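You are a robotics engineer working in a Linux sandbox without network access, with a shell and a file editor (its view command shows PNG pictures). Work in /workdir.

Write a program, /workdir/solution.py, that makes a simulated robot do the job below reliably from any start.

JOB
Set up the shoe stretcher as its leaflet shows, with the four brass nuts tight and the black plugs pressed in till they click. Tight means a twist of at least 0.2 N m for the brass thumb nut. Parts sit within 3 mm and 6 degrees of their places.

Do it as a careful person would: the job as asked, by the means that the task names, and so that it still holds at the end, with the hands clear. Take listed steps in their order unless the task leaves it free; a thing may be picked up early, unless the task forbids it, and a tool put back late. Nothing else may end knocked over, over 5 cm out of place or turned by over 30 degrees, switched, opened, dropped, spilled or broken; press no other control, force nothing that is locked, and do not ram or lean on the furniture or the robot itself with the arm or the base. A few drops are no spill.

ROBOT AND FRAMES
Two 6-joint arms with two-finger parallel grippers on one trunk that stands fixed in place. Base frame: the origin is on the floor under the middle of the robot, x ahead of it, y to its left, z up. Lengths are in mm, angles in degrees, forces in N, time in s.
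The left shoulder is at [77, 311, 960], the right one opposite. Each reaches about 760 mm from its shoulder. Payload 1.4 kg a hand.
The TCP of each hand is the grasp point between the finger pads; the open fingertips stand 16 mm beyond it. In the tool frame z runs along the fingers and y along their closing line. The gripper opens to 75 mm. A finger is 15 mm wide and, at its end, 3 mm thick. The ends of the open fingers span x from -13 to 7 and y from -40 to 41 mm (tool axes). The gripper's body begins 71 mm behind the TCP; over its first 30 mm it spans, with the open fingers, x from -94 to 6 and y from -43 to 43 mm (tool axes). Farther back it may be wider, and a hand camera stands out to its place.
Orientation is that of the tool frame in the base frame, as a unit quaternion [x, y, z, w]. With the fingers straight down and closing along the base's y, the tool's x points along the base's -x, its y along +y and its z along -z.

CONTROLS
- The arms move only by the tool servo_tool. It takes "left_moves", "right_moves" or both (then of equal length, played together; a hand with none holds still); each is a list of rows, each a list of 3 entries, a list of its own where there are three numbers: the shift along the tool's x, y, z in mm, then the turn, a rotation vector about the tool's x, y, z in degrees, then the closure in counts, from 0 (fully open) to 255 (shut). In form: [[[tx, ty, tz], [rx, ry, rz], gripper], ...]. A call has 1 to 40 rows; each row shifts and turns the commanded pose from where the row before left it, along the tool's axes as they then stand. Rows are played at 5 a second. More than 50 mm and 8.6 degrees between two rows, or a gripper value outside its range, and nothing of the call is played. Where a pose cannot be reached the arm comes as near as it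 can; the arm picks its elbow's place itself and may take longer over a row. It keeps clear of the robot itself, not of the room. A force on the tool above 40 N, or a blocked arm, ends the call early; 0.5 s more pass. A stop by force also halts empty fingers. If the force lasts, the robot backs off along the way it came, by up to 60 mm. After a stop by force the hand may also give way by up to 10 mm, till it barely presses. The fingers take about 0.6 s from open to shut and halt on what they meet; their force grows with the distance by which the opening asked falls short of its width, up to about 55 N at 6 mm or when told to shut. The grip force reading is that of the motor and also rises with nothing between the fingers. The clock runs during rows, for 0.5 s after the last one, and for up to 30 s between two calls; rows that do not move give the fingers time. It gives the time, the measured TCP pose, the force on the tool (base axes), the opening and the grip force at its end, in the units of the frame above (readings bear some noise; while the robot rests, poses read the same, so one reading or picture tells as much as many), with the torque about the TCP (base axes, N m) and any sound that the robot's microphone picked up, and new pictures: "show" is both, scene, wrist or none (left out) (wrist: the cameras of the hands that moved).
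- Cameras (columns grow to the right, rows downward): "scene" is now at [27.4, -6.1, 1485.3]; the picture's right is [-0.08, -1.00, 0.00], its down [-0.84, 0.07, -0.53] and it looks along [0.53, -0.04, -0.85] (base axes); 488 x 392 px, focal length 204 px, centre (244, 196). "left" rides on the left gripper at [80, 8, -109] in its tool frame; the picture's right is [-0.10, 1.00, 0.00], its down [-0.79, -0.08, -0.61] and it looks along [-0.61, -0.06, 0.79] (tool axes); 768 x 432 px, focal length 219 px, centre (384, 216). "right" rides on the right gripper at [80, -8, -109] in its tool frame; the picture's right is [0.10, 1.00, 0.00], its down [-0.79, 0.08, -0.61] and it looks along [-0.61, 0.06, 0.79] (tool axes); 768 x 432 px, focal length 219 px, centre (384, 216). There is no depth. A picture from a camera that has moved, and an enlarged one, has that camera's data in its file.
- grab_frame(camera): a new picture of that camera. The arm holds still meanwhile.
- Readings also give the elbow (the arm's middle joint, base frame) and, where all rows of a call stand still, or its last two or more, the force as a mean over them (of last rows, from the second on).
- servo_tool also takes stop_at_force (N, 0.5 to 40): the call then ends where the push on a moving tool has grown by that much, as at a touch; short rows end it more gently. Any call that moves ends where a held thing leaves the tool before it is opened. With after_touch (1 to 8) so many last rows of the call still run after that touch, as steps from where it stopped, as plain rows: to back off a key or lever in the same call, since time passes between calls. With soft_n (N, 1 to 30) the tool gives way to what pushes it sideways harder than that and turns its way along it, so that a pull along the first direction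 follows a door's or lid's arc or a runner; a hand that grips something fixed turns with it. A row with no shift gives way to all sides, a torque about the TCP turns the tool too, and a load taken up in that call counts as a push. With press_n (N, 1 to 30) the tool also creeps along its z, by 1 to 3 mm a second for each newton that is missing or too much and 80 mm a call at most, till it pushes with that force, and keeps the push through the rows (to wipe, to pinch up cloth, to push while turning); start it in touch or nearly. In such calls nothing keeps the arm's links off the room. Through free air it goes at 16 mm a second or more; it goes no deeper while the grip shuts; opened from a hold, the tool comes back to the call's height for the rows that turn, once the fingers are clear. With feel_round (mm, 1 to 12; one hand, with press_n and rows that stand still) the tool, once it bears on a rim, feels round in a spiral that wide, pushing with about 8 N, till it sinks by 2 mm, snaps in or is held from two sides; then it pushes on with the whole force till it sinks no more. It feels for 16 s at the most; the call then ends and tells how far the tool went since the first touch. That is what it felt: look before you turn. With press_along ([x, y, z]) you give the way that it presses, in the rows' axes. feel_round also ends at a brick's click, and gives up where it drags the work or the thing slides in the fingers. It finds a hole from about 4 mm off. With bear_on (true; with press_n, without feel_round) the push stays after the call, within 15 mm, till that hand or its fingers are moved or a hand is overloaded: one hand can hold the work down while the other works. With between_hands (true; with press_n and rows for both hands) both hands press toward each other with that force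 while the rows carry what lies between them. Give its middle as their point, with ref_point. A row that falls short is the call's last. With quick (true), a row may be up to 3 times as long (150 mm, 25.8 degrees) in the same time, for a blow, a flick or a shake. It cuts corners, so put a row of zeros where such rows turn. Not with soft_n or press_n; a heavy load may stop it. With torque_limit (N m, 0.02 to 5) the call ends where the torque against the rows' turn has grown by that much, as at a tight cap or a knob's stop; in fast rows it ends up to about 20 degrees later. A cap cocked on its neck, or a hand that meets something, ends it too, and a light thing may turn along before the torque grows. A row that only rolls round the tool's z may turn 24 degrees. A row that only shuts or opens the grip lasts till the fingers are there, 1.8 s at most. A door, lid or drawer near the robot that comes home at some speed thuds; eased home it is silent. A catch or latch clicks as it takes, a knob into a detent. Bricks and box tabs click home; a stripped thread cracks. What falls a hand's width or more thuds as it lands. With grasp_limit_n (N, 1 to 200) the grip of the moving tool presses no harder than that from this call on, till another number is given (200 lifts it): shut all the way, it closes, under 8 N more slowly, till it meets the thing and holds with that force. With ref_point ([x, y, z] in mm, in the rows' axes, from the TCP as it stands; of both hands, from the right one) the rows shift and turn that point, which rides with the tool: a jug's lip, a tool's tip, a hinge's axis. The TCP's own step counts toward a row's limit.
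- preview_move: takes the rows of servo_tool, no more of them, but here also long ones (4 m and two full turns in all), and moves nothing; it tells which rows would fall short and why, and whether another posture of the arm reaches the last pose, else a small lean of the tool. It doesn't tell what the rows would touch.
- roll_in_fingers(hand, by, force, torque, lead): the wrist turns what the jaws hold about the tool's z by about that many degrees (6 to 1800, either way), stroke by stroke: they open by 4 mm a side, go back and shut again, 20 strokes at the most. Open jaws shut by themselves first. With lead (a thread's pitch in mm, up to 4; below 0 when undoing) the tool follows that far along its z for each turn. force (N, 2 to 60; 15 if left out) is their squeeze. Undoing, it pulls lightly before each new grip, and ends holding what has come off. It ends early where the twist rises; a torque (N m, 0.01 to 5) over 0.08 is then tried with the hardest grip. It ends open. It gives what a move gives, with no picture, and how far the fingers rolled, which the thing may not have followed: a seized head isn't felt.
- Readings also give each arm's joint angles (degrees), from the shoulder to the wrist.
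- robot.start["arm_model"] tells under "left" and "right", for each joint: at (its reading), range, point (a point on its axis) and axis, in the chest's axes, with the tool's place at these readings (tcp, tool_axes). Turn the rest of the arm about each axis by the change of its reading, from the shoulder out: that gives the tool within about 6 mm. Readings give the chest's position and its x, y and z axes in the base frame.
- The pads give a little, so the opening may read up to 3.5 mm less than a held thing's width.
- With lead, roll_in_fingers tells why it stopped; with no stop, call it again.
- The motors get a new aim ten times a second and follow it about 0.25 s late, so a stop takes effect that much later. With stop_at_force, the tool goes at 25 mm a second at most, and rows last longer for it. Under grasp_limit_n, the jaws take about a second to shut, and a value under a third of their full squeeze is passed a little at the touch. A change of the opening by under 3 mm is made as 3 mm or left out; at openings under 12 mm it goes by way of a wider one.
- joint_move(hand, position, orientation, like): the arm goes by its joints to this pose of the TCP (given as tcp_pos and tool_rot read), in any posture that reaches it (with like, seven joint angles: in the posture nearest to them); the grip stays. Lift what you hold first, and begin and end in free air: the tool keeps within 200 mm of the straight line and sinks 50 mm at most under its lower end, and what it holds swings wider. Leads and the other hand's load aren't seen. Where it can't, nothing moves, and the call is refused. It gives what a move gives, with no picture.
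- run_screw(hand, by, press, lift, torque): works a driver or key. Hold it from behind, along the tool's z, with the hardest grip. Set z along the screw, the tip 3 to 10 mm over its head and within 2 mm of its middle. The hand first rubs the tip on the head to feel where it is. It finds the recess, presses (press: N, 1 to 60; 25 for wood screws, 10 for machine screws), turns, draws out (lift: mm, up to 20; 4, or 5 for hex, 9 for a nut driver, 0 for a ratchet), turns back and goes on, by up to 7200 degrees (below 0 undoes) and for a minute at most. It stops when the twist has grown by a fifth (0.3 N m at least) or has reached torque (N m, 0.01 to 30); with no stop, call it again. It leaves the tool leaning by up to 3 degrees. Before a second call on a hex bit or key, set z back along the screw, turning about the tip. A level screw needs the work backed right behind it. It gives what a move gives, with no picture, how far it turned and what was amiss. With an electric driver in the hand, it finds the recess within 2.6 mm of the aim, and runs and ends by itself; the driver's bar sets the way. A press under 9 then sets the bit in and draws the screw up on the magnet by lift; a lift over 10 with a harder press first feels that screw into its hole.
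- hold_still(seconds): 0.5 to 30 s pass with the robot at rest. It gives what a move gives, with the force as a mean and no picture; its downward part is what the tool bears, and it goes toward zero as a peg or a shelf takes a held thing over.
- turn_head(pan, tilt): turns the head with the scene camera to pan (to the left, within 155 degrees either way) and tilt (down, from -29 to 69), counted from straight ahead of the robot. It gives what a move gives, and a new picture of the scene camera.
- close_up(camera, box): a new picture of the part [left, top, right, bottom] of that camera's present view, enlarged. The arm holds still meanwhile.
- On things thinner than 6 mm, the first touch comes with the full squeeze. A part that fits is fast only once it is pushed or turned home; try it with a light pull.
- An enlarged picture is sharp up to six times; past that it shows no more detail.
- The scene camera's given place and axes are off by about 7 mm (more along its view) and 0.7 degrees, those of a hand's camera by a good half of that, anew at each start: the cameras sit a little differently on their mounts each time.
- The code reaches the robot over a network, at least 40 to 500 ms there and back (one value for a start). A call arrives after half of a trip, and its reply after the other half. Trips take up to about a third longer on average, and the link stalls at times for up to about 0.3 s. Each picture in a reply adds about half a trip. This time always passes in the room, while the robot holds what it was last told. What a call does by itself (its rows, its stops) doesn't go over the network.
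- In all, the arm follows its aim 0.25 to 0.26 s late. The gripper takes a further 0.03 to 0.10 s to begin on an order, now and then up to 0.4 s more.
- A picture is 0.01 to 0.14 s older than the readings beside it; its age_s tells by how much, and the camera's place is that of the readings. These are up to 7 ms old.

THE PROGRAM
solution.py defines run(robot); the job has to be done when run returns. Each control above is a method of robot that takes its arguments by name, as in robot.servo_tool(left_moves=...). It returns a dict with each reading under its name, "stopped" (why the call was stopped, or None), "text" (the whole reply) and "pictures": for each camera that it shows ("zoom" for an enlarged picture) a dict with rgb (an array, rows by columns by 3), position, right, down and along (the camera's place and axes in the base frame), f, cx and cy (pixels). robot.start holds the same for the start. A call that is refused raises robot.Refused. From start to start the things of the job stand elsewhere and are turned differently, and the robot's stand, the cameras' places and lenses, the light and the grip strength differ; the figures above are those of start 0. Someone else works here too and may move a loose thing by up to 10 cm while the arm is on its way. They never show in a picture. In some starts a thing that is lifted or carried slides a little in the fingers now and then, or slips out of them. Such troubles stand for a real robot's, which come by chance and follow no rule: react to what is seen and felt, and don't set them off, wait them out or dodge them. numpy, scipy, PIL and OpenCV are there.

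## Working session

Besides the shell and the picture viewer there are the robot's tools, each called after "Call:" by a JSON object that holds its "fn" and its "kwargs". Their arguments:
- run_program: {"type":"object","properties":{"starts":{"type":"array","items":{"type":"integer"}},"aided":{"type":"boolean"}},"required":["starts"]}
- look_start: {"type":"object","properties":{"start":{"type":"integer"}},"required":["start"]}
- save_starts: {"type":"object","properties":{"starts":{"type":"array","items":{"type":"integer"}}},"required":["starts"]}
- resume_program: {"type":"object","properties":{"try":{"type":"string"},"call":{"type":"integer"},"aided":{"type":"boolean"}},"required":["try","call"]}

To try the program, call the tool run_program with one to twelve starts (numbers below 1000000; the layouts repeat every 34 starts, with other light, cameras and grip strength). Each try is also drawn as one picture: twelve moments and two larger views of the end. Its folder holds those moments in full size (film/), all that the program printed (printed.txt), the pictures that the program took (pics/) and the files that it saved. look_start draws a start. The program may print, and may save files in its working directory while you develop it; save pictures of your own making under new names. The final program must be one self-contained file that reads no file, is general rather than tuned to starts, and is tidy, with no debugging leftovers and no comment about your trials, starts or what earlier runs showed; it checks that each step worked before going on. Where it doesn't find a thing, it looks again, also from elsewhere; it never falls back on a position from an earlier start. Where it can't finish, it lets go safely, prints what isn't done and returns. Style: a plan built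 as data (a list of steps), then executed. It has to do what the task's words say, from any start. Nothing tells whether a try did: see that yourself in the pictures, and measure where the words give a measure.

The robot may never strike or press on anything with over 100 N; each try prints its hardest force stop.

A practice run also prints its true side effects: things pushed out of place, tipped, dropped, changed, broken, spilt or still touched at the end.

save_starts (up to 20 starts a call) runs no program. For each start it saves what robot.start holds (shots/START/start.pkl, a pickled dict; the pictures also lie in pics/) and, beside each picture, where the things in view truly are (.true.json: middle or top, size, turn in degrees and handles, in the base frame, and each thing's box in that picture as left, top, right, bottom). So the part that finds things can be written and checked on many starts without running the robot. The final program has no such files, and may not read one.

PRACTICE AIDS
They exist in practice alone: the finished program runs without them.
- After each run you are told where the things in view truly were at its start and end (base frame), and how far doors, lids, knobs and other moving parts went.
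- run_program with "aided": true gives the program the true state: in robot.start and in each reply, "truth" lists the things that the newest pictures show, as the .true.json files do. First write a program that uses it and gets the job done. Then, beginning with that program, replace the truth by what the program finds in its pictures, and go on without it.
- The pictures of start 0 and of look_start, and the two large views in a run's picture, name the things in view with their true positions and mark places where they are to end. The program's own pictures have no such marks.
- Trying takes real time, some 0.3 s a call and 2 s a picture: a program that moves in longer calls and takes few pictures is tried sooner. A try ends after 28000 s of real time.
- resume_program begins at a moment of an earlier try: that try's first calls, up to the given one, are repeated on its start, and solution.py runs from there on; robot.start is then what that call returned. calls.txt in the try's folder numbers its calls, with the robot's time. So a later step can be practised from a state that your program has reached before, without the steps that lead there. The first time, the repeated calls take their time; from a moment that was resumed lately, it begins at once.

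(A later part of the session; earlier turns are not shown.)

```bash
cd /workdir; cat src/h_job.py
```

```text
# ---------------------------------------------------------------- looking

NOTHING = np.zeros((0, 3))
# Places of the hand over the plate (x, outward, z, inward heading, tilt) from which it is calibrated.
CALIBRATION_VIEWS = ((-120, 90, 170, 20, 15), (-40, 100, 130, 45, 25), (-60, 60, 130, 100, 15), (0, 160, 110, 80, 35),
                     (0, 90, 120, 0, 35), (-90, 40, 110, -40, 20), (-130, 70, 110, 0, -10), (-60, 120, 110, 0, 45))


def note(*words):
    pass


def widths_for(doubt):
    deviation = np.sqrt(doubt[:3, :3].trace() + 4 * doubt[3:, 3:].trace())
    return [width for width in (40, 28, 20, 14, 9, 6, 3) if width < 2.5 * deviation + 3] + [1.5, 1]


class Eyes:
    """Keeps the knowledge of the room and the arms' calibration up to date."""

    def __init__(self, robot):
        self.link = Link(robot)
        self.arms = list(self.link.arms.values())
        for arm in self.arms:
            arm.white = white_of(robot.start["pictures"][arm.name]["rgb"])
        self.room = self.head = None

    def travel(self, arm, q, held=NOTHING, without=None, rest=2):
        """Takes the arm to joint angles q round everything known, with the other arm out of the way."""
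        for other in self.arms:
            if other is not arm:
                self.park(other)
        if not within(q, 0):
            raise Trouble("the place is out of reach")
        if np.abs(q - arm.q).max() > 25:
            arm.bias, arm.misses = np.zeros(3), 0
        for _ in range(3):
            stopped = arm.send(arm.lead(plan_way(arm, self.room.relief(without), q, max(arm.gap, 1.), held)), rest=rest)
            if stopped:
                raise Trouble(stopped)
            miss = untwist(inv(links(arm.sign, q)[6]) @ arm.measured)
            if np.linalg.norm(miss[:3]) < 12 and np.linalg.norm(miss[3:]) < 2.5:
                return
            note("travel missed", miss)
            arm.relax()
        raise Trouble("the arm did not get to its place")

    def park(self, arm):
        if np.abs(arm.q - PARKED).max() > 6:
            way = plan_way(arm, self.room.relief(), PARKED, max(arm.gap, 1.), NOTHING) if self.room else arm.swing_path(arm.q, PARKED)
            arm.send(arm.lead(way))

    def overview(self):
        for arm in self.arms:
            self.park(arm)
        self.link.call("turn_head", pan=2, tilt=60)
        return View(self.link.overview(SEARCHED))

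    def survey(self):
        view = self.overview()
        plate = find_plate(view)
        if plate is None:
            raise Trouble("the base plate was not found")
        self.head, plate = inv(plate), view.given @ plate
        robot = inv(shift(*plate[:2, 3], 757) @ turn("z", heading(plate)))
        for arm in self.arms:
            arm.calibration.base = robot
        self.room = Room(find_slab(view, self.head, robot), self.arms, table_plan(view, self.head))
        self.take_in(find_parts(view, self.head, ways_to_lie(SHAPES), *self.room.bounds()))
        self.room.survey()

    def missing(self):
        return [kind for kind in SHAPES if sum(part.kind == kind for part in self.room.parts) < STOCK[kind]]

    def take_in(self, found, least=SURE, most=99):
        """Adds newly found parts as far as the kit has them.

        Places where something new has turned up are trusted; those beyond reach, or looked at in vain, are doubted."""
        def merit(part):
            far = ramp(min(np.linalg.norm((arm.shoulder() - part.middle())[:2]) for arm in self.arms), 750, 800)
            return (part.merit + .3 * any(np.linalg.norm(place - part.middle()[:2]) < 25 for place in newcomers) - .5 * far
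                    - .55 * sum(np.linalg.norm((place - part.middle())[:2]) < 12 for place in self.room.denied))

        newcomers = self.room.newcomers() if self.room.upset else []
        supported, count = self.room.support(), len(self.room.parts)
        for part in sorted(found, key=merit, reverse=True):
            if merit(part) > least and part.kind in self.missing() and supported(part) and len(self.room.parts) < count + most:
                self.room.parts.append(part)

    def cover(self, arm, without=None):
        """What may stand in the way of the hand camera's view."""
        world = inv(arm.camera())
        return [(hand_shape(arm.gap + 1), inv(arm.calibration.camera())), (SLAB, world @ self.room.robot @ shift(3)),
                *((part.shape, world @ part.pose) for part in self.room.parts if part is not without)]

    def see_plate(self, arm, view):
        calibration, guess = arm.calibration, inv(arm.camera())
        doubt = carried(calibration.camera_doubt(arm.q, arm.play), guess)
        fit = track(view, PLATE, guess, doubt, self.cover(arm), widths_for(doubt))
        note("plate", fit.share, fit.holes, fit.length, untwist(inv(arm.tool()) @ inv(calibration.camera() @ fit.pose)))
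        if fit.share > .5 and fit.length > 150:
            calibration.learn(arm.q, arm.play, fit)
            return True
        return False

    def calibrate(self, side):
        arm = self.link.arms[side]
        calibration, good = arm.calibration, 0
        arm.set_grip(75)
        for x, y, z, yaw, tilt in CALIBRATION_VIEWS:
            poses = shift(x - np.arange(0, 200, 20.), -arm.sign * y, z) @ hand_pose(arm.sign * yaw, tilt)
            q = calibration.joints(poses)
            q = q[within(q, 8)]
            q = q[hand_room(arm, self.room.relief(), q, 75., NOTHING) == len(Relief.MARGINS)]
            if len(q):
                self.travel(arm, q[0], rest=4)
                view = arm.look()
                good += self.see_plate(arm, view)
                tool = inv(calibration.camera())
                doubt = carried(calibration.doubt[18:24, 18:24], tool) + spread(.3, .3, .3, .1, .1, .1)
                fit = track(view, fingers_shape(arm.gap), tool, doubt, [(Shape([Solid(PALM)]), tool)], (8, 5, 3, 1.5, 1))
                if fit.share > .5:
                    calibration.learn_fingers(fit)
        if good < 4:
            raise Trouble(f"the {arm.name} hand's camera could not be calibrated")

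    def close_look(self, arm, part, margin):
        return arm.look(at(part.pose, part.shape.centre) + box((-1, 1), (-1, 1), (-.6, .6)) * (.75 * part.shape.radius + margin))

    def see_loose(self, arm, part, least=.78):
        """Refines a loose part's pose, and which way up it lies; tells whether the part is there."""
        view, camera, cover = self.close_look(arm, part, 16), arm.camera(), self.cover(arm, part)
        flat, fit = settle(view, camera, part.kind, part.pose @ inv(part.tip), cover, (12, 8, 5, 3, 1.5, 1, 1), part.tip)
        (*place, yaw), level = spot(part.kind, flat), shift(z=rise(part.kind, flat))
        choices, rivals = [(flat, fit, part.tip)], []
        if part.kind == "plug" and fit.share > .1 and (fit.share < .9 or part.ambiguous):
            rivals = list(product(map(tipped, (0, 30, 68, 90)), range(0, 360, 30)))
        elif part.kind in self.room.upset:
            rivals = [(tip, yaw) for tip in (np.eye(4), *LIES[part.kind].tips) if tip[2, 2] * part.tip[2, 2] < -.9]
        for tip, yaw in rivals:
            guess = level @ resting(part.kind, *place, yaw)
            choices.append((*settle(view, camera, part.kind, guess, cover, (7, 4, 2.5, 1.5, 1), tip), tip))
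        merits = [fit.share - lean(tip) / 2000 + .08 * (part.kind != "plug") * fit.length / part.shape.radius for _, fit, tip in choices]
        flat, fit, tip = choices[np.argmax(merits)]
        note("rival", np.array(merits[:2]) * 100)
        if rivals and part.kind == "plug":
            part.ambiguous = any(merit > max(merits) - .08 and (a @ b)[:3, 2] @ (flat @ tip)[:3, 2] < .5
                                 for merit, (a, _, b) in zip(merits, choices))
        note("loose", part.kind, fit.share, fit.holes, fit.length / part.shape.radius, float(lean(tip)), np.subtract(spot(part.kind, flat), spot(part.kind, part.pose @ inv(part.tip))))
        seen = fit.share + .15 * (fit.holes > .8) > least and fit.length > 2 * part.shape.radius
        if seen:
            part.pose, part.tip = flat @ tip, tip
        return seen

    def see_held(self, arm, part, grasp):
        """The tool's pose in the frame of the part that it holds, or None."""
        part.pose = arm.tool() @ inv(grasp)
        view, mount, fits = self.close_look(arm, part, 10), arm.calibration.camera(), []
        for deviations in ((1.5, .7, 1.5, 1.5, 2.5, 2), (6, 1, 6, 3, 12, 6)):
            doubt = carried(spread(*deviations), inv(grasp))
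            fits.append(track(view, part.shape, inv(grasp @ mount), doubt, self.cover(arm, part)[:1], widths_for(doubt / 9)))
            note("held", part.kind, fits[-1].share, fits[-1].holes, untwist(inv(grasp) @ inv(mount @ fits[-1].pose)))
        fit = fits[0] if fits[0].share > fits[1].share - .06 else fits[1]
        # The polished wedge mirrors what is round it, which hides much of its outline.
        return inv(mount @ fit.pose) if fit.share > (.25 if part.kind == "wedge" else .55) else None

    def see_fitted(self, arm, part):
        """How far a part sits above where it was put; looks from elsewhere before it gives the part up."""
        doubt = spread(.5, .5, 3, 1, 1, .01) if part.kind in ("plug", "nut") else spread(1.2, 1.2, 3, 2, 2, 2)
        for again in (False, True):
            arm = again and self.look_over(part.middle()) or arm
            view = self.close_look(arm, part, 16)
            for height in (1.5, 9, 17, 27, 35, 47):
                fit = track(view, part.shape, inv(arm.camera()) @ shift(z=height) @ part.pose, doubt, self.cover(arm, part),
                            (6, 4, 2.5, 1.5, 1))
                off = untwist(inv(part.pose) @ arm.camera() @ fit.pose)
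                note("fitted", part.kind, fit.share, fit.holes, fit.length, off)
                if fit.share > (.45 if height < 2 else .65) and np.linalg.norm(off[:2]) < 5:
                    return off[2] - 1.5
        self.room.lose(part)
        raise Trouble(f"the {part.kind} is not on its seat")

    def look_over(self, point):
        """Brings a hand's camera high over a point, to a new place each time; gives the arm, or None if none gets there."""
        hands = hand_pose(np.arange(0, 360, 30.)[:, None], np.arange(-25, 56, 10.)).reshape(-1, 4, 4)
        relief, choices = self.room.relief(), []
        for arm, (spot_seen, added) in product(self.arms, (((0, -90, 220), 0), ((0, -150, 235), 2.5))):
            tools = shift(*(point - at(hands @ arm.calibration.mount, [spot_seen])[:, 0]).T) @ hands
            eyes = (tools @ arm.calibration.mount)[:, :3, 3]
            robot = inv(self.room.robot)
            hidden = [SLAB.solids[0].hides(eye, at(robot, [point]), 20.)[0] for eye in at(robot, eyes)]
            cost = assess(arm, relief, tools, 58., 0)[0] + 8 * (1 - unit(eyes - point)[:, 2]) + 5. * np.array(hidden)
            choices.append((cost.min() + added + (np.abs(arm.q - PARKED).max() < 6) / 2, arm, tools[cost.argmin()]))
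        cost, arm, tool = min(choices, key=lambda choice: choice[0])
        if not np.isfinite(cost):
            return None
        arm.shunned.append(tool)
        self.travel(arm, arm.calibration.joints(tool), rest=3)
        return arm

    def find_round(self, arm, point, kinds, *without):
        """The parts that a hand's camera finds round a point, on the table or on other things."""
        view = arm.look(point + box((-140, 140), (-140, 140), (0,)))
        return find_parts(view, arm.camera(), ways_to_lie(kinds, self.room.upset), point[:2] - 125, point[:2] + 125, self.cover(arm)[:2],
                          [part for part in self.room.parts if part not in without], self.room.support(*without))

    def find_again(self, part, fallen=False):
        """Looks for a part from high over the place where it was; tells whether it has moved."""
        place, tip = part.middle(), part.tip
        arm = self.look_over(place)
        if fallen or not (arm and self.see_loose(arm, part)):
            found = self.find_round(arm, place, [part.kind], part) if arm else []
            note("round", [(round(float(x.merit), 2), round(float(lean(x.tip))), x.middle() - place) for x in found[:3]])
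            if found:
                best = max(found, key=lambda other: other.merit - np.linalg.norm(other.middle() - place) / 400)
                part.pose, part.tip, part.ambiguous = best.pose, best.tip, best.ambiguous
            if not found or not self.see_loose(arm, part, .6):
                self.room.lose(part)
                raise Trouble(f"the {part.kind} is not seen where it was")
        return np.linalg.norm(part.middle() - place) > 10 or lean(inv(tip) @ part.tip) > 1

    def scan(self, places):
        """Looks for missing parts round these places with the hands' cameras."""
        found = []
        for x, y in places:
            point, kinds = np.array([x, y, TABLE]), [kind for kind in self.missing() if kind in NEEDED]
            arm = kinds and self.look_over(point)
            if arm:
                found += self.find_round(arm, point, kinds)
                self.take_in(found)
        self.room.survey()
        return found

    def scan_front(self):
        """Scans along the robot's front, where the head's camera does not see."""
        return self.scan(at(self.room.robot, box((200,), (0, -190, 190, -380, 380), (0,)))[:, :2])

    def search(self, kind):
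        """Looks everywhere for missing parts; doubtful finds of this kind count only when there is no other."""
        view = self.overview()
        places = [place[:2] for place in self.room.lost]
        self.room.plan, self.room.lost = table_plan(view, self.head), []
        self.room.survey()
        found = find_parts(view, self.head, ways_to_lie(self.missing()), *self.room.bounds(), known=self.room.parts)
        self.take_in(found)
        self.room.survey()
        note("newcomers", *self.room.newcomers(), "lost", *places)
        found += self.scan(self.room.newcomers() + places) + self.scan_front() + self.scan(box((-80, 70), (-70, 70), (0,))[:, :2])
        self.take_in([part for part in found if part.kind == kind], SURE if self.room.loose(kind) else .85, 1)
        self.room.survey()
        if not self.room.loose(kind):
            self.room.denied = []
            raise Trouble(f"no {kind} was found")
```

```bash
cd /workdir; cat src/i_hands.py
```

```text
# ---------------------------------------------------------------- handling

# Readings of the twist on a nut (N m), which include up to 0.2 of the joints' friction: the aim, and the least.
FIRM, TIGHT = .58, .46
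# The cost of a grasp above which it pays to move other parts out of its way.
AWKWARD = 19.


class Hold:
    """A part in a hand; grasp is the tool's pose in the part's frame."""

    def __init__(self, arm, part, grasp):
        self.arm, self.part, self.grasp, self.width = arm, part, grasp, arm.gap + 1
        self.taken = resting(part.kind, 0, 0, 0) @ grasp

    def pose(self):
        return self.arm.tool() @ inv(self.grasp)

    def laying_grasp(self):
        """The grasp to lay the part down with: the hand leans as when it took it, if the part will then settle flat."""
        pose = self.taken @ inv(self.grasp)
        if lean(pose @ inv(RESTING[self.part.kind])) > (10 if self.part.kind == "plug" else 25):
            return self.grasp
        sunk = max(TABLE - at(pose, self.part.shape.points)[:, 2].min(), 0)
        return inv(resting(self.part.kind, *spot(self.part.kind, pose))) @ shift(z=sunk) @ self.taken


class Hands(Eyes):
    """Picks parts up, sets them down and fits them; aim is the arm and tool pose being worked toward."""

    hold = aim = None

    def move(self, arm, tool, step=8., rest=2):
        stopped = arm.line(shift(*-arm.bias) @ tool, step, rest=rest)
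        if stopped:
            raise Trouble(stopped)

    def sink(self, arm, tool, height, tolerance):
        """Comes straight down to a pose from this height, again until the miss (along, across the fingers, up) is small."""
        across = turn("z", heading(tool @ turn("z", 90)) - 90)[:3, :3]
        for tries in range(8):
            if tries or arm.tool()[2, 3] < tool[2, 3] + height - 6:
                self.move(arm, shift(z=height) @ tool, 12, 1)
            self.move(arm, tool, 6, 3)
            miss = arm.tool()[:3, 3] - tool[:3, 3]
            note("sink", miss @ across, arm.bias)
            if 0 < miss[2] < 3.5 and arm.force[2] > 10:
                miss[2] = 0
            if tries and miss[2] > 3.5 and arm.force[2] > 7:
                raise Trouble("the fingers have come down on something")
            arm.correct(miss)
            if (np.abs(miss @ across) < np.multiply(tolerance, 1 + tries / 10)).all():
                return
        raise Trouble("the hand did not get to its place")

    def best_tool(self, arm, part, pose, grasp, width, seated=False):
        return [x[0, 0] for x in best_spin(arm, self.room.relief(part), part.kind, pose[None], grasp[None], width, seated)]

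    def choose(self, kind, seat):
        """The loose part of this kind that is easiest to bring to the seat."""
        if self.room.lost or not self.room.loose(kind):
            self.search(kind)
        parts = self.room.loose(kind)
        if len(parts) == 1:
            return parts[0]
        return min(parts, key=lambda part: Route(self.room, self.room.relief(part), part, seat).cost
                   + np.linalg.norm(part.middle() - seat[:3, 3]) / 200)

    def approach(self, part, goal):
        """Brings a hand over the part and looks at it there; gives the route that it is to take, or a drag."""
        looked = None
        for looks in range(9):
            reluctance = [0 if looked in (None, arm) else 2.5 * looks for arm in self.arms]
            move = best_move(self.room, self.room.relief(part), part, goal, reluctance)
            note("route", part.kind, move.arm.name, move.cost, getattr(move, "way", None), getattr(move, "firm", None))
            if move.cost > AWKWARD and goal.ndim == 2 and looks < 5 and self.clear_round(part, goal, move.cost):
                looked = None
            elif not np.isfinite(move.cost):
                if not self.find_again(part) and looks:
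                    raise Trouble(f"no way to grip the {part.kind} was found")
            elif looked is move.arm:
                self.aim = move.arm, move.tool
                return move
            else:
                looked = move.arm if self.inspect(part, move) else None
        raise Trouble(f"no hand settled on the {part.kind}")

    def inspect(self, part, move):
        """Looks at a part with the hand that is to take it; tells whether that has settled where it lies."""
        arm, tool = self.aim = move.arm, move.tool
        arm.set_grip(max(move.gap, 25))
        heights = np.arange(HOVER + 90 * ramp(-tool[2, 0], .3, .82), 19, -10)
        back = unit((arm.shoulder() - part.middle()) * (1, 1, 0)) * 30 * ramp(arm.calibration.joints(tool)[2], 65, 35)
        q = arm.calibration.joints(shift(*back[:2], heights) @ tool)
        self.travel(arm, q[(hand_room(arm, self.room.relief(), q, arm.gap, NOTHING) > 0).argmax()], rest=3)
        if not self.see_loose(arm, part):
            return not self.find_again(part)
        if part.ambiguous:
            self.find_again(part)
            part.ambiguous = False
            return False
        return True

    def clear_round(self, part, seat, cost):
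        """Moves one of the loose parts that keep the hands from a part; tells whether there was one."""
        others = in_the_way(self.room, part, seat, cost)
        note("in the way", [other.kind for other in others])
        if others:
            other = min(others, key=lambda other: grip_costs(self.room, self.room.relief(other), other).min())
            self.move_aside(other, [zone(part.middle(), 190)])
        return bool(others)

    def move_aside(self, part, more):
        """Lays a loose part in a place that leaves room for these things (shape, pose)."""
        stops = self.room.stops(self.room.relief(part, more=more), part.kind)
        for _ in range(6 if len(stops) else 0):
            move = self.approach(part, stops)
            if not isinstance(move, Drag):
                self.pick(part, move)
                return self.set_down(move.stops, move.rest)
            self.drag(part, move)
        raise Trouble(f"the {part.kind} could not be moved aside")

    def drag(self, part, drag):
        arm, tool = drag.arm, drag.tool
        arm.set_grip(0, rest=5)
        self.travel(arm, arm.calibration.joints(shift(z=25) @ tool), rest=1)
        self.sink(arm, shift(z=7) @ tool, 18, (1.6, 1.6, 2.5))
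        self.move(arm, shift(z=-2) @ tool, 4)
        start = arm.tool()
        note("drag from", start[:3, 3] - tool[:3, 3], arm.force)
        steps = np.linspace(0, 1, int(np.linalg.norm(drag.way) / 4))[:, None]
        path = arm.calibration.joints(shift(*(steps * drag.way).T) @ start)
        points = at(start, (0, 0, 16)) + steps * drag.way
        stopped = arm.send(arm.lead(path) + [arm.yielding(q, point, 3.5 * DOWN + 1.5 * unit(drag.way)) for q, point in zip(path, points)])
        note("dragged", stopped, arm.tool()[:3, 3] - start[:3, 3], arm.force)
        part.pose, part.ambiguous = shift(*(arm.tool() - start)[:2, 3]) @ part.pose, part.kind == "plug"
        self.move(arm, shift(z=30) @ arm.tool(), 6)

    def pick(self, part, route):
        arm, tool, gap, small = route.arm, route.tool, route.gap, part.kind in ("plug", "nut")
        depth = at(part.pose, part.shape.points)[:, 2].max() - at(tool, (0, 0, 16))[2] + 9
        if abs(arm.gap - gap) > 1.5:
            arm.set_grip(gap)
        self.travel(arm, arm.calibration.joints(shift(z=max(HOVER, depth + 15)) @ tool), rest=1)
        self.sink(arm, shift(z=depth) @ tool, 18, (3, (gap - route.width) / 4, 3))
        self.sink(arm, tool, depth, (1.8, 1.3, 1.5) if small else (4, 3, 2))
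        grasp = route.grasp @ twist(untwist(inv(tool) @ arm.tool()) * (1, 0, 1, 0, 1, 0))
        if small:
            arm.set_grip(0, rest=10, grasp_limit_n=6)
            note("touched", arm.gap)
        arm.set_grip(0, rest=6, grasp_limit_n=200)
        note("gripped", arm.gap, route.width)
        if arm.gap < route.width * .6 - 2:
            self.let_go(arm, gap)
            raise Trouble(f"the {part.kind} was missed")
        self.hold, part.tip = Hold(arm, part, grasp), np.eye(4)
        self.move(arm, shift(z=25) @ arm.tool(), rest=3)

    def fetch(self, part, seat):
        """Gets a part into a hand so that it can be fitted; gives the seat as turned for that hand, and the opening there."""
        for _ in range(8):
            route = self.approach(part, seat)
            if isinstance(route, Drag):
                self.drag(part, route)
                continue
            self.pick(part, route)
            hold = self.hold
            seen = self.see_held(hold.arm, part, hold.grasp)
            if seen is not None:
                hold.grasp = seen
                cost, tool, gap = self.best_tool(hold.arm, part, seat, seen, hold.width, True)
                note("fit cost", cost)
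                if route.firm and cost < route.rest.min(initial=np.inf) + 3:
                    return shift(*seat[:3, 3]) @ turn("z", heading(tool @ inv(seen))), gap
            self.set_down(route.stops, route.rest)
        raise Trouble(f"the {part.kind} could not be held the right way")

    def make_room(self, kind, coming):
        """Moves the loose parts of a kind that the coming ones (kind, seat) would shut in."""
        if self.room.lost:
            self.search(kind)
        more = [(SHAPES[other], seat) for other, seat in coming]
        for part in self.room.loose(kind):
            now, later = (grip_costs(self.room, self.room.relief(part, more=things), part).min() for things in ((), more))
            if later > now + 3:
                self.move_aside(part, more)

    def carry(self, pose):
        hold = self.hold
        q = hold.arm.calibration.joints(pose @ hold.grasp)
        self.travel(hold.arm, q, at(inv(hold.grasp), SURFACES[hold.part.kind]), hold.part, rest=3)

    def let_go(self, arm, gap):
        arm.set_grip(gap)
        self.hold = None
        self.move(arm, shift(z=HOVER) @ arm.tool(), 6)

    def set_down(self, stops=(), rest=0.):
        """Lays the held part on the table, at the stop from which the rest of its way is cheapest."""
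        arm, part, relief = self.hold.arm, self.hold.part, self.room.relief(self.hold.part)
        if not len(stops):
            stops, rest = self.room.stops(relief, part.kind), 0.
        grasp = self.hold.laying_grasp()
        cost, tools, gaps = (x[:, 0] for x in best_spin(arm, relief, part.kind, shift(z=3) @ stops, grasp[None], self.hold.width))
        k = (cost + rest + np.linalg.norm(tools[:, :2, 3] - arm.tool()[:2, 3], axis=1) / 1000).argmin()
        note("set down", cost[k], (cost + rest)[k], np.array(spot(part.kind, stops[k])))
        if not np.isfinite(cost[k]):
            return self.tip_off()
        self.aim = arm, tools[k]
        self.carry(shift(z=HOVER) @ tools[k] @ inv(self.hold.grasp))
        self.move(arm, shift(z=-5) @ tools[k], 5)
        note("laid", untwist(inv(tools[k]) @ arm.tool()), arm.force)
        part.pose = resting(part.kind, *spot(part.kind, arm.tool() @ inv(grasp)))
        self.let_go(arm, gaps[k])

    def tip_off(self):
        """Lets go of a part that cannot be laid flat, low over the table and leaning toward its proper side."""
        hold, arm, part, relief = self.hold, self.hold.arm, self.hold.part, self.room.relief(self.hold.part)
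        costs, heights = releases(arm, part.kind, hold.grasp, hold.width)
        best = np.argsort(costs)[:40:2]
        spots = np.array([shift(x, y, TABLE) @ turn("z", np.arange(0, 360, 20.))
                          for x, y in self.room.free_spots(relief, 30, 6)]).reshape(-1, 1, 4, 4)
        poses = spots @ shift(z=heights[best]) @ leaning(part.kind, DOWNS[best])
        cost, gap = assess(arm, relief, poses @ hold.grasp, hold.width)
        cost += costs[best] + ROOM_COST[relief.room(at(poses, SURFACES[part.kind]), 0, 0)] + np.arange(len(spots))[:, None] / 36
        if not np.isfinite(cost).any():
            raise Trouble(f"there is no place to lay the {part.kind}")
        k = np.unravel_index(cost.argmin(), cost.shape)
        note("tip off", cost[k], DOWNS[best[k[1]]], heights[best[k[1]]], float(LIES[part.kind].turns[best[k[1]]]), DOWNS[best[k[1]]] @ hold.grasp[:3, :3])
        self.aim = arm, poses[k] @ hold.grasp
        self.carry(shift(z=HOVER) @ poses[k])
        self.move(arm, shift(z=-5) @ poses[k] @ hold.grasp, 5)
        part.pose, self.hold = hold.pose(), None
        self.room.upset.add(part.kind)
        for more in (8, 20):
            arm.set_grip(hold.width + more, rest=6)
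        self.move(arm, shift(z=15) @ arm.tool() @ shift(z=-45), 4)
        self.find_again(part, fallen=True)

    def push(self, arm, point, forces, rest=3):
        """Exerts these forces in turn at a point of the hand, from where it stands."""
        stopped = arm.send([arm.q + arm.yielding(arm.q, point, force) for force in forces], rest=rest)
        if stopped and "blocked" not in stopped:
            raise Trouble(stopped)

    def shake(self, pose, strength):
        """Bears down on the held part while rocking it sideways and about its upright axis."""
        arm, place = self.hold.arm, self.hold.pose()[:3, 3]
        phase = np.linspace(0, 4 * np.pi, 33)[1:]
        sideways = (3.5 + strength) * np.sin(phase)[:, None] * np.where(phase[:, None] <= 2 * np.pi, (1, 0, 0), (0, 1, 0))
        poses = shift(*place) @ turn("z", (1 + .8 * strength) * np.sin(1.5 * phase)) @ frame(pose[:3, :3], (0, 0, 0))
        path = arm.calibration.joints(poses @ self.hold.grasp)
        leads = [arm.yielding(q, place, force + (3 + strength) * DOWN) for q, force in zip(path, sideways)]
        stopped = arm.send(arm.lead(path) + leads, rest=1)
        if stopped:
            raise Trouble(stopped)

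    def look_again(self):
        """Measures anew where the hand is and how the part lies in it."""
        hold = self.hold
        self.see_plate(hold.arm, hold.arm.look())
        seen = self.see_held(hold.arm, hold.part, hold.grasp)
        if seen is None:
            raise Trouble(f"the {hold.part.kind} is not seen in the hand")
        hold.grasp = seen

    def thread_on(self, seat):
        """Lowers the held part until it has caught its first pin or hole."""
        hold, arm, top, hunt = self.hold, self.hold.arm, catches(self.hold.part.kind, seat)[0], Hunt()
        self.aim = arm, seat @ hold.grasp
        self.carry(shift(z=top + 20) @ seat)
        for tries in range(30):
            aim = shift(*hunt.aim()) @ seat
            if tries % 5 == 0:
                self.look_again()
                if not np.isfinite(assess(arm, self.room.relief(hold.part), (shift(z=8) @ seat @ hold.grasp)[None], hold.width - 4, top + 8)[0][0]):
                    raise Trouble(f"the {hold.part.kind} has turned in the fingers")
                self.move(arm, shift(z=top + 16) @ aim @ hold.grasp, 12, 1)
            self.move(arm, shift(z=top - 5.5) @ aim @ hold.grasp, 5)
            miss = hold.pose()[:3, 3] - aim[:3, 3]
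            note("peck", miss - (0, 0, top), hunt.aim(), arm.bias, untwist(inv(aim) @ hold.pose())[3:], arm.force)
            if miss[2] < top - 2.6 - ramp(np.linalg.norm(miss[:2]), 1.5, 3.5):
                return
            hunt.missed(miss[:2] + hunt.aim())
            arm.correct(miss * (1, 1, 0))
            self.move(arm, shift(*hunt.aim(), top + 16) @ seat @ hold.grasp, 12, 3 if tries % 5 == 4 else 1)
        raise Trouble(f"the {hold.part.kind} did not catch")

    def work_down(self, seat, pitched):
        """Slides a part that has caught down its pins, shaking it where it sticks; gives the height left, if it is on them."""
        def height():
            return hold.pose()[2, 3] - seat[2, 3]

        hold, stuck = self.hold, 0
        while height() > 2.6 and stuck < 4:
            before = height()
            level = max([level for level in catches(hold.part.kind, seat) if level < before + 2.2] + [3])
            pose = pitched if level > 3 else seat
            if stuck:
                self.shake(pose, stuck)
            else:
                self.move(hold.arm, shift(z=level - 5.5) @ pose @ hold.grasp, 5)
            note("down", stuck, level, untwist(inv(seat) @ hold.pose()), hold.arm.force)
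            if np.linalg.norm((hold.pose() - seat)[:2, 3]) > 5.5:
                return np.inf
            stuck = 0 if height() < level - 2.2 or height() < before - 2.5 and stuck else stuck + 1
        return height()

    def slide_on(self, kind, seat):
        """Fits a part over its pins."""
        part = self.choose(kind, seat)
        seat, gap = self.fetch(part, seat)
        arm, pitched = self.hold.arm, seat @ turn("y", -3.5 * ("toe" in kind))
        for _ in range(4):
            self.thread_on(pitched)
            if self.work_down(seat, pitched) < 4:
                part.pose, part.fitted, grasp = seat, True, self.hold.grasp
                self.let_go(arm, gap)
                height = self.see_fitted(arm, part)
                if height < 4:
                    return
                part.pose, part.fitted = shift(z=height) @ seat, False
                self.travel(arm, arm.calibration.joints(shift(z=HOVER) @ part.pose @ grasp))
                self.sink(arm, part.pose @ grasp, HOVER, (3, 2, 2))
                arm.set_grip(0, rest=6)
                self.hold = Hold(arm, part, grasp)
            self.move(arm, shift(z=catches(kind, seat)[0] + 20 + (seat - self.hold.pose())[2, 3]) @ arm.tool())
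        raise Trouble(f"the {kind} sticks on its pins")

    def touch_pose(self, point, without=None):
        """The arm and the tool's pose that best set the shut fingertips on a point."""
        tools, relief, choices = tips_on(point, range(-15, 50, 5)), self.room.relief(without), []
        for arm in self.arms:
            for cost, tool, q in zip(assess(arm, relief, tools, 0.)[0], tools, arm.calibration.joints(tools)):
                if np.isfinite(cost):
                    choices.append((cost + 3 * np.linalg.norm(arm.yielding(q, point, DOWN)[3:]), arm, tool))
        if not choices:
            raise Trouble("no hand can get there")
        return min(choices, key=lambda choice: choice[0])[1:]

    def plug_in(self, kind, seat):
        """Stands a plug in its hole."""
        part = self.choose(kind, seat)
        seat, gap = self.fetch(part, seat)
        arm = self.hold.arm
        self.link.heard.clear()
        self.thread_on(seat)
        self.move(arm, shift(z=-1) @ seat @ self.hold.grasp, 5)
        note("in", untwist(inv(seat) @ self.hold.pose()), arm.force)
        part.pose, part.fitted = shift(z=2) @ seat, True
        self.let_go(arm, gap)
        self.see_fitted(arm, part)

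    def clicked(self):
        return any("snap" in sound or "click" in sound for sound in self.link.heard)

    def press_home(self, kind, seat):
        """Presses a plug that stands in its hole until it clicks."""
        part = self.room.fitted(kind, seat)
        if self.clicked():
            return
        arm, tool = self.aim = self.touch_pose(at(part.pose, (0, 0, 13)), part)
        self.travel(arm, arm.calibration.joints(shift(z=30) @ tool), rest=3)
        self.see_plate(arm, arm.look())
        fit = track(self.close_look(arm, part, 10), part.shape, inv(arm.camera()) @ part.pose, spread(1.5, 1.5, .7, 1, 1, .01),
                    self.cover(arm, part)[:1], (4, 2.5, 1.5, 1))
        off = (arm.camera() @ fit.pose)[:3, 3] - part.pose[:3, 3]
        note("standing", fit.share, off)
        tool, top = shift(*off[:2]) @ tool, at(part.pose, (0, 0, 13))
        arm.set_grip(0, rest=5)
        self.sink(arm, shift(z=4) @ tool, 14, (1.8, 1.3, 2.5))
        self.move(arm, shift(z=-2) @ tool, 4)
        for force in (8, 13, 17, 20, 23, 26):
            self.push(arm, top, np.outer((force - 3, force), DOWN))
            note("push", force, arm.tool()[:3, 3] - tool[:3, 3], arm.force)
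            if self.clicked():
                break
        self.push(arm, top, np.outer((.6, .3, 0), max(arm.force[2], 0) * DOWN), 0)
        self.move(arm, shift(z=30) @ tool)
        if not self.clicked():
            raise Trouble("the plug did not click")
        part.pose = shift(z=-2) @ part.pose

    def longest_stroke(self, part, seat):
        """The arm and the tool's poses for the longest clockwise turn of a nut."""
        relief, choices = self.room.relief(part), []
        for arm in self.arms:
            yaws = np.degrees(np.arctan2(*(seat[:3, 3] - arm.shoulder())[1::-1])) + np.arange(120, -121, -7.5)
            for tilt in (0, 8, 14, 20, 26, 32, 38):
                hand = hand_pose(0, tilt)
                grasp = shift(-at(hand, BITE)[0], 0, 5.5 - at(hand, [(-5, 0, 16), (6.5, 0, 16)])[:, 2].min()) @ hand
                tools = seat @ turn("z", yaws) @ grasp
                cost = assess(arm, relief, tools, 27., 30)[0]
                for run, in ndimage.find_objects(ndimage.label(cost < 2)[0]):
                    choices.append((len(cost[run]) - tilt / 4 - cost[run].sum() / 2, arm, tools[run]))
        _, arm, tools = max(choices, key=lambda choice: choice[0], default=(0, None, ()))
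        if len(tools) < 7:
            raise Trouble("no hand can turn the nut")
        return arm, tools

    def turn_along(self, arm, tools, press=0., **options):
        path = arm.calibration.joints(shift(*-arm.bias) @ tools)
        return arm.send(arm.lead(path) + arm.yielding(path, tools[0, :3, 3], press * DOWN), **options)

    def grip_nut(self, arm, force):
        arm.set_grip(0, rest=6, grasp_limit_n=force)
        if not 22 < arm.gap < 29:
            raise Trouble("the nut is not between the fingers")

    def run_down(self, arm, tools):
        """One stroke on a nut, and the way back; tells whether the nut has met resistance."""
        self.grip_nut(arm, 35)
        stopped = self.turn_along(arm, tools[1:], 2., torque_limit=.25)
        resists = arm.torque[2] > .35 or bool(stopped)
        note("stroke", stopped, arm.torque[2], arm.gap)
        arm.set_grip(38, rest=3)
        reached = np.abs(wrap(heading(tools) - heading(arm.tool()))).argmin()
        stopped = self.turn_along(arm, tools[reached::-1])
        if stopped:
            raise Trouble(stopped)
        note("back", arm.tool()[:3, 3] - tools[0, :3, 3], arm.bias)
        arm.correct(arm.tool()[:3, 3] - tools[0, :3, 3])
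        return resists

    def wind_up(self, arm, tools):
        """Turns a nut on in small steps with the hardest grip; gives the highest twist that the motors read."""
        self.grip_nut(arm, 200)
        most = 0
        for tool in [tool @ twist(untwist(inv(tool) @ following) * part)
                     for tool, following in zip(tools[:6], tools[1:]) for part in (.5, 1)]:
            if self.turn_along(arm, tool[None]):
                raise Trouble("the arm stopped while tightening")
            most = max(most, arm.torque[2])
            note("wind", arm.torque[2])
            if most > FIRM:
                break
        arm.set_grip(38, rest=3)
        return most

    def tighten(self, kind, seat):
        """Screws a nut down its post until it is tight."""
        part = self.room.fitted(kind, seat)
        arm, tools = self.longest_stroke(part, seat)
        self.aim = arm, tools[0]
        note("strokes", arm.name, len(tools), lean(tools[0]))
        arm.set_grip(40)
        self.travel(arm, arm.calibration.joints(shift(z=30) @ tools[0]), rest=3)
        self.see_plate(arm, arm.look())
        self.sink(arm, tools[0], 30, (2.5, 2.5, 2))
        for _ in range(int(4000 / (7.5 * len(tools))) + 2):
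            if self.run_down(arm, tools):
                most = self.wind_up(arm, tools)
                if most > TIGHT:
                    break
                self.turn_along(arm, tools[6::-1])
        else:
            raise Trouble("the nut does not get tight")
        self.let_go(arm, 40)
        part.pose = seat
        if self.see_fitted(arm, part) > 4:
            raise Trouble("the nut is tight but not down")


class Hunt:
    """Where a pin or hole may be, given the places where a part has missed it."""

    PLACES = np.stack(np.meshgrid(*[np.arange(-5, 5.1, .5)] * 2, indexing="ij"), -1)

    def __init__(self):
        self.chance = (1 + (self.PLACES ** 2).sum(-1) / 3) ** -2.5

    def missed(self, place):
        self.chance *= 1 - .8 * ramp(np.linalg.norm(self.PLACES - place, axis=-1), 1.8, .6)

    def aim(self):
        return self.PLACES.reshape(-1, 2)[ndimage.gaussian_filter(self.chance, 2).argmax()]
```

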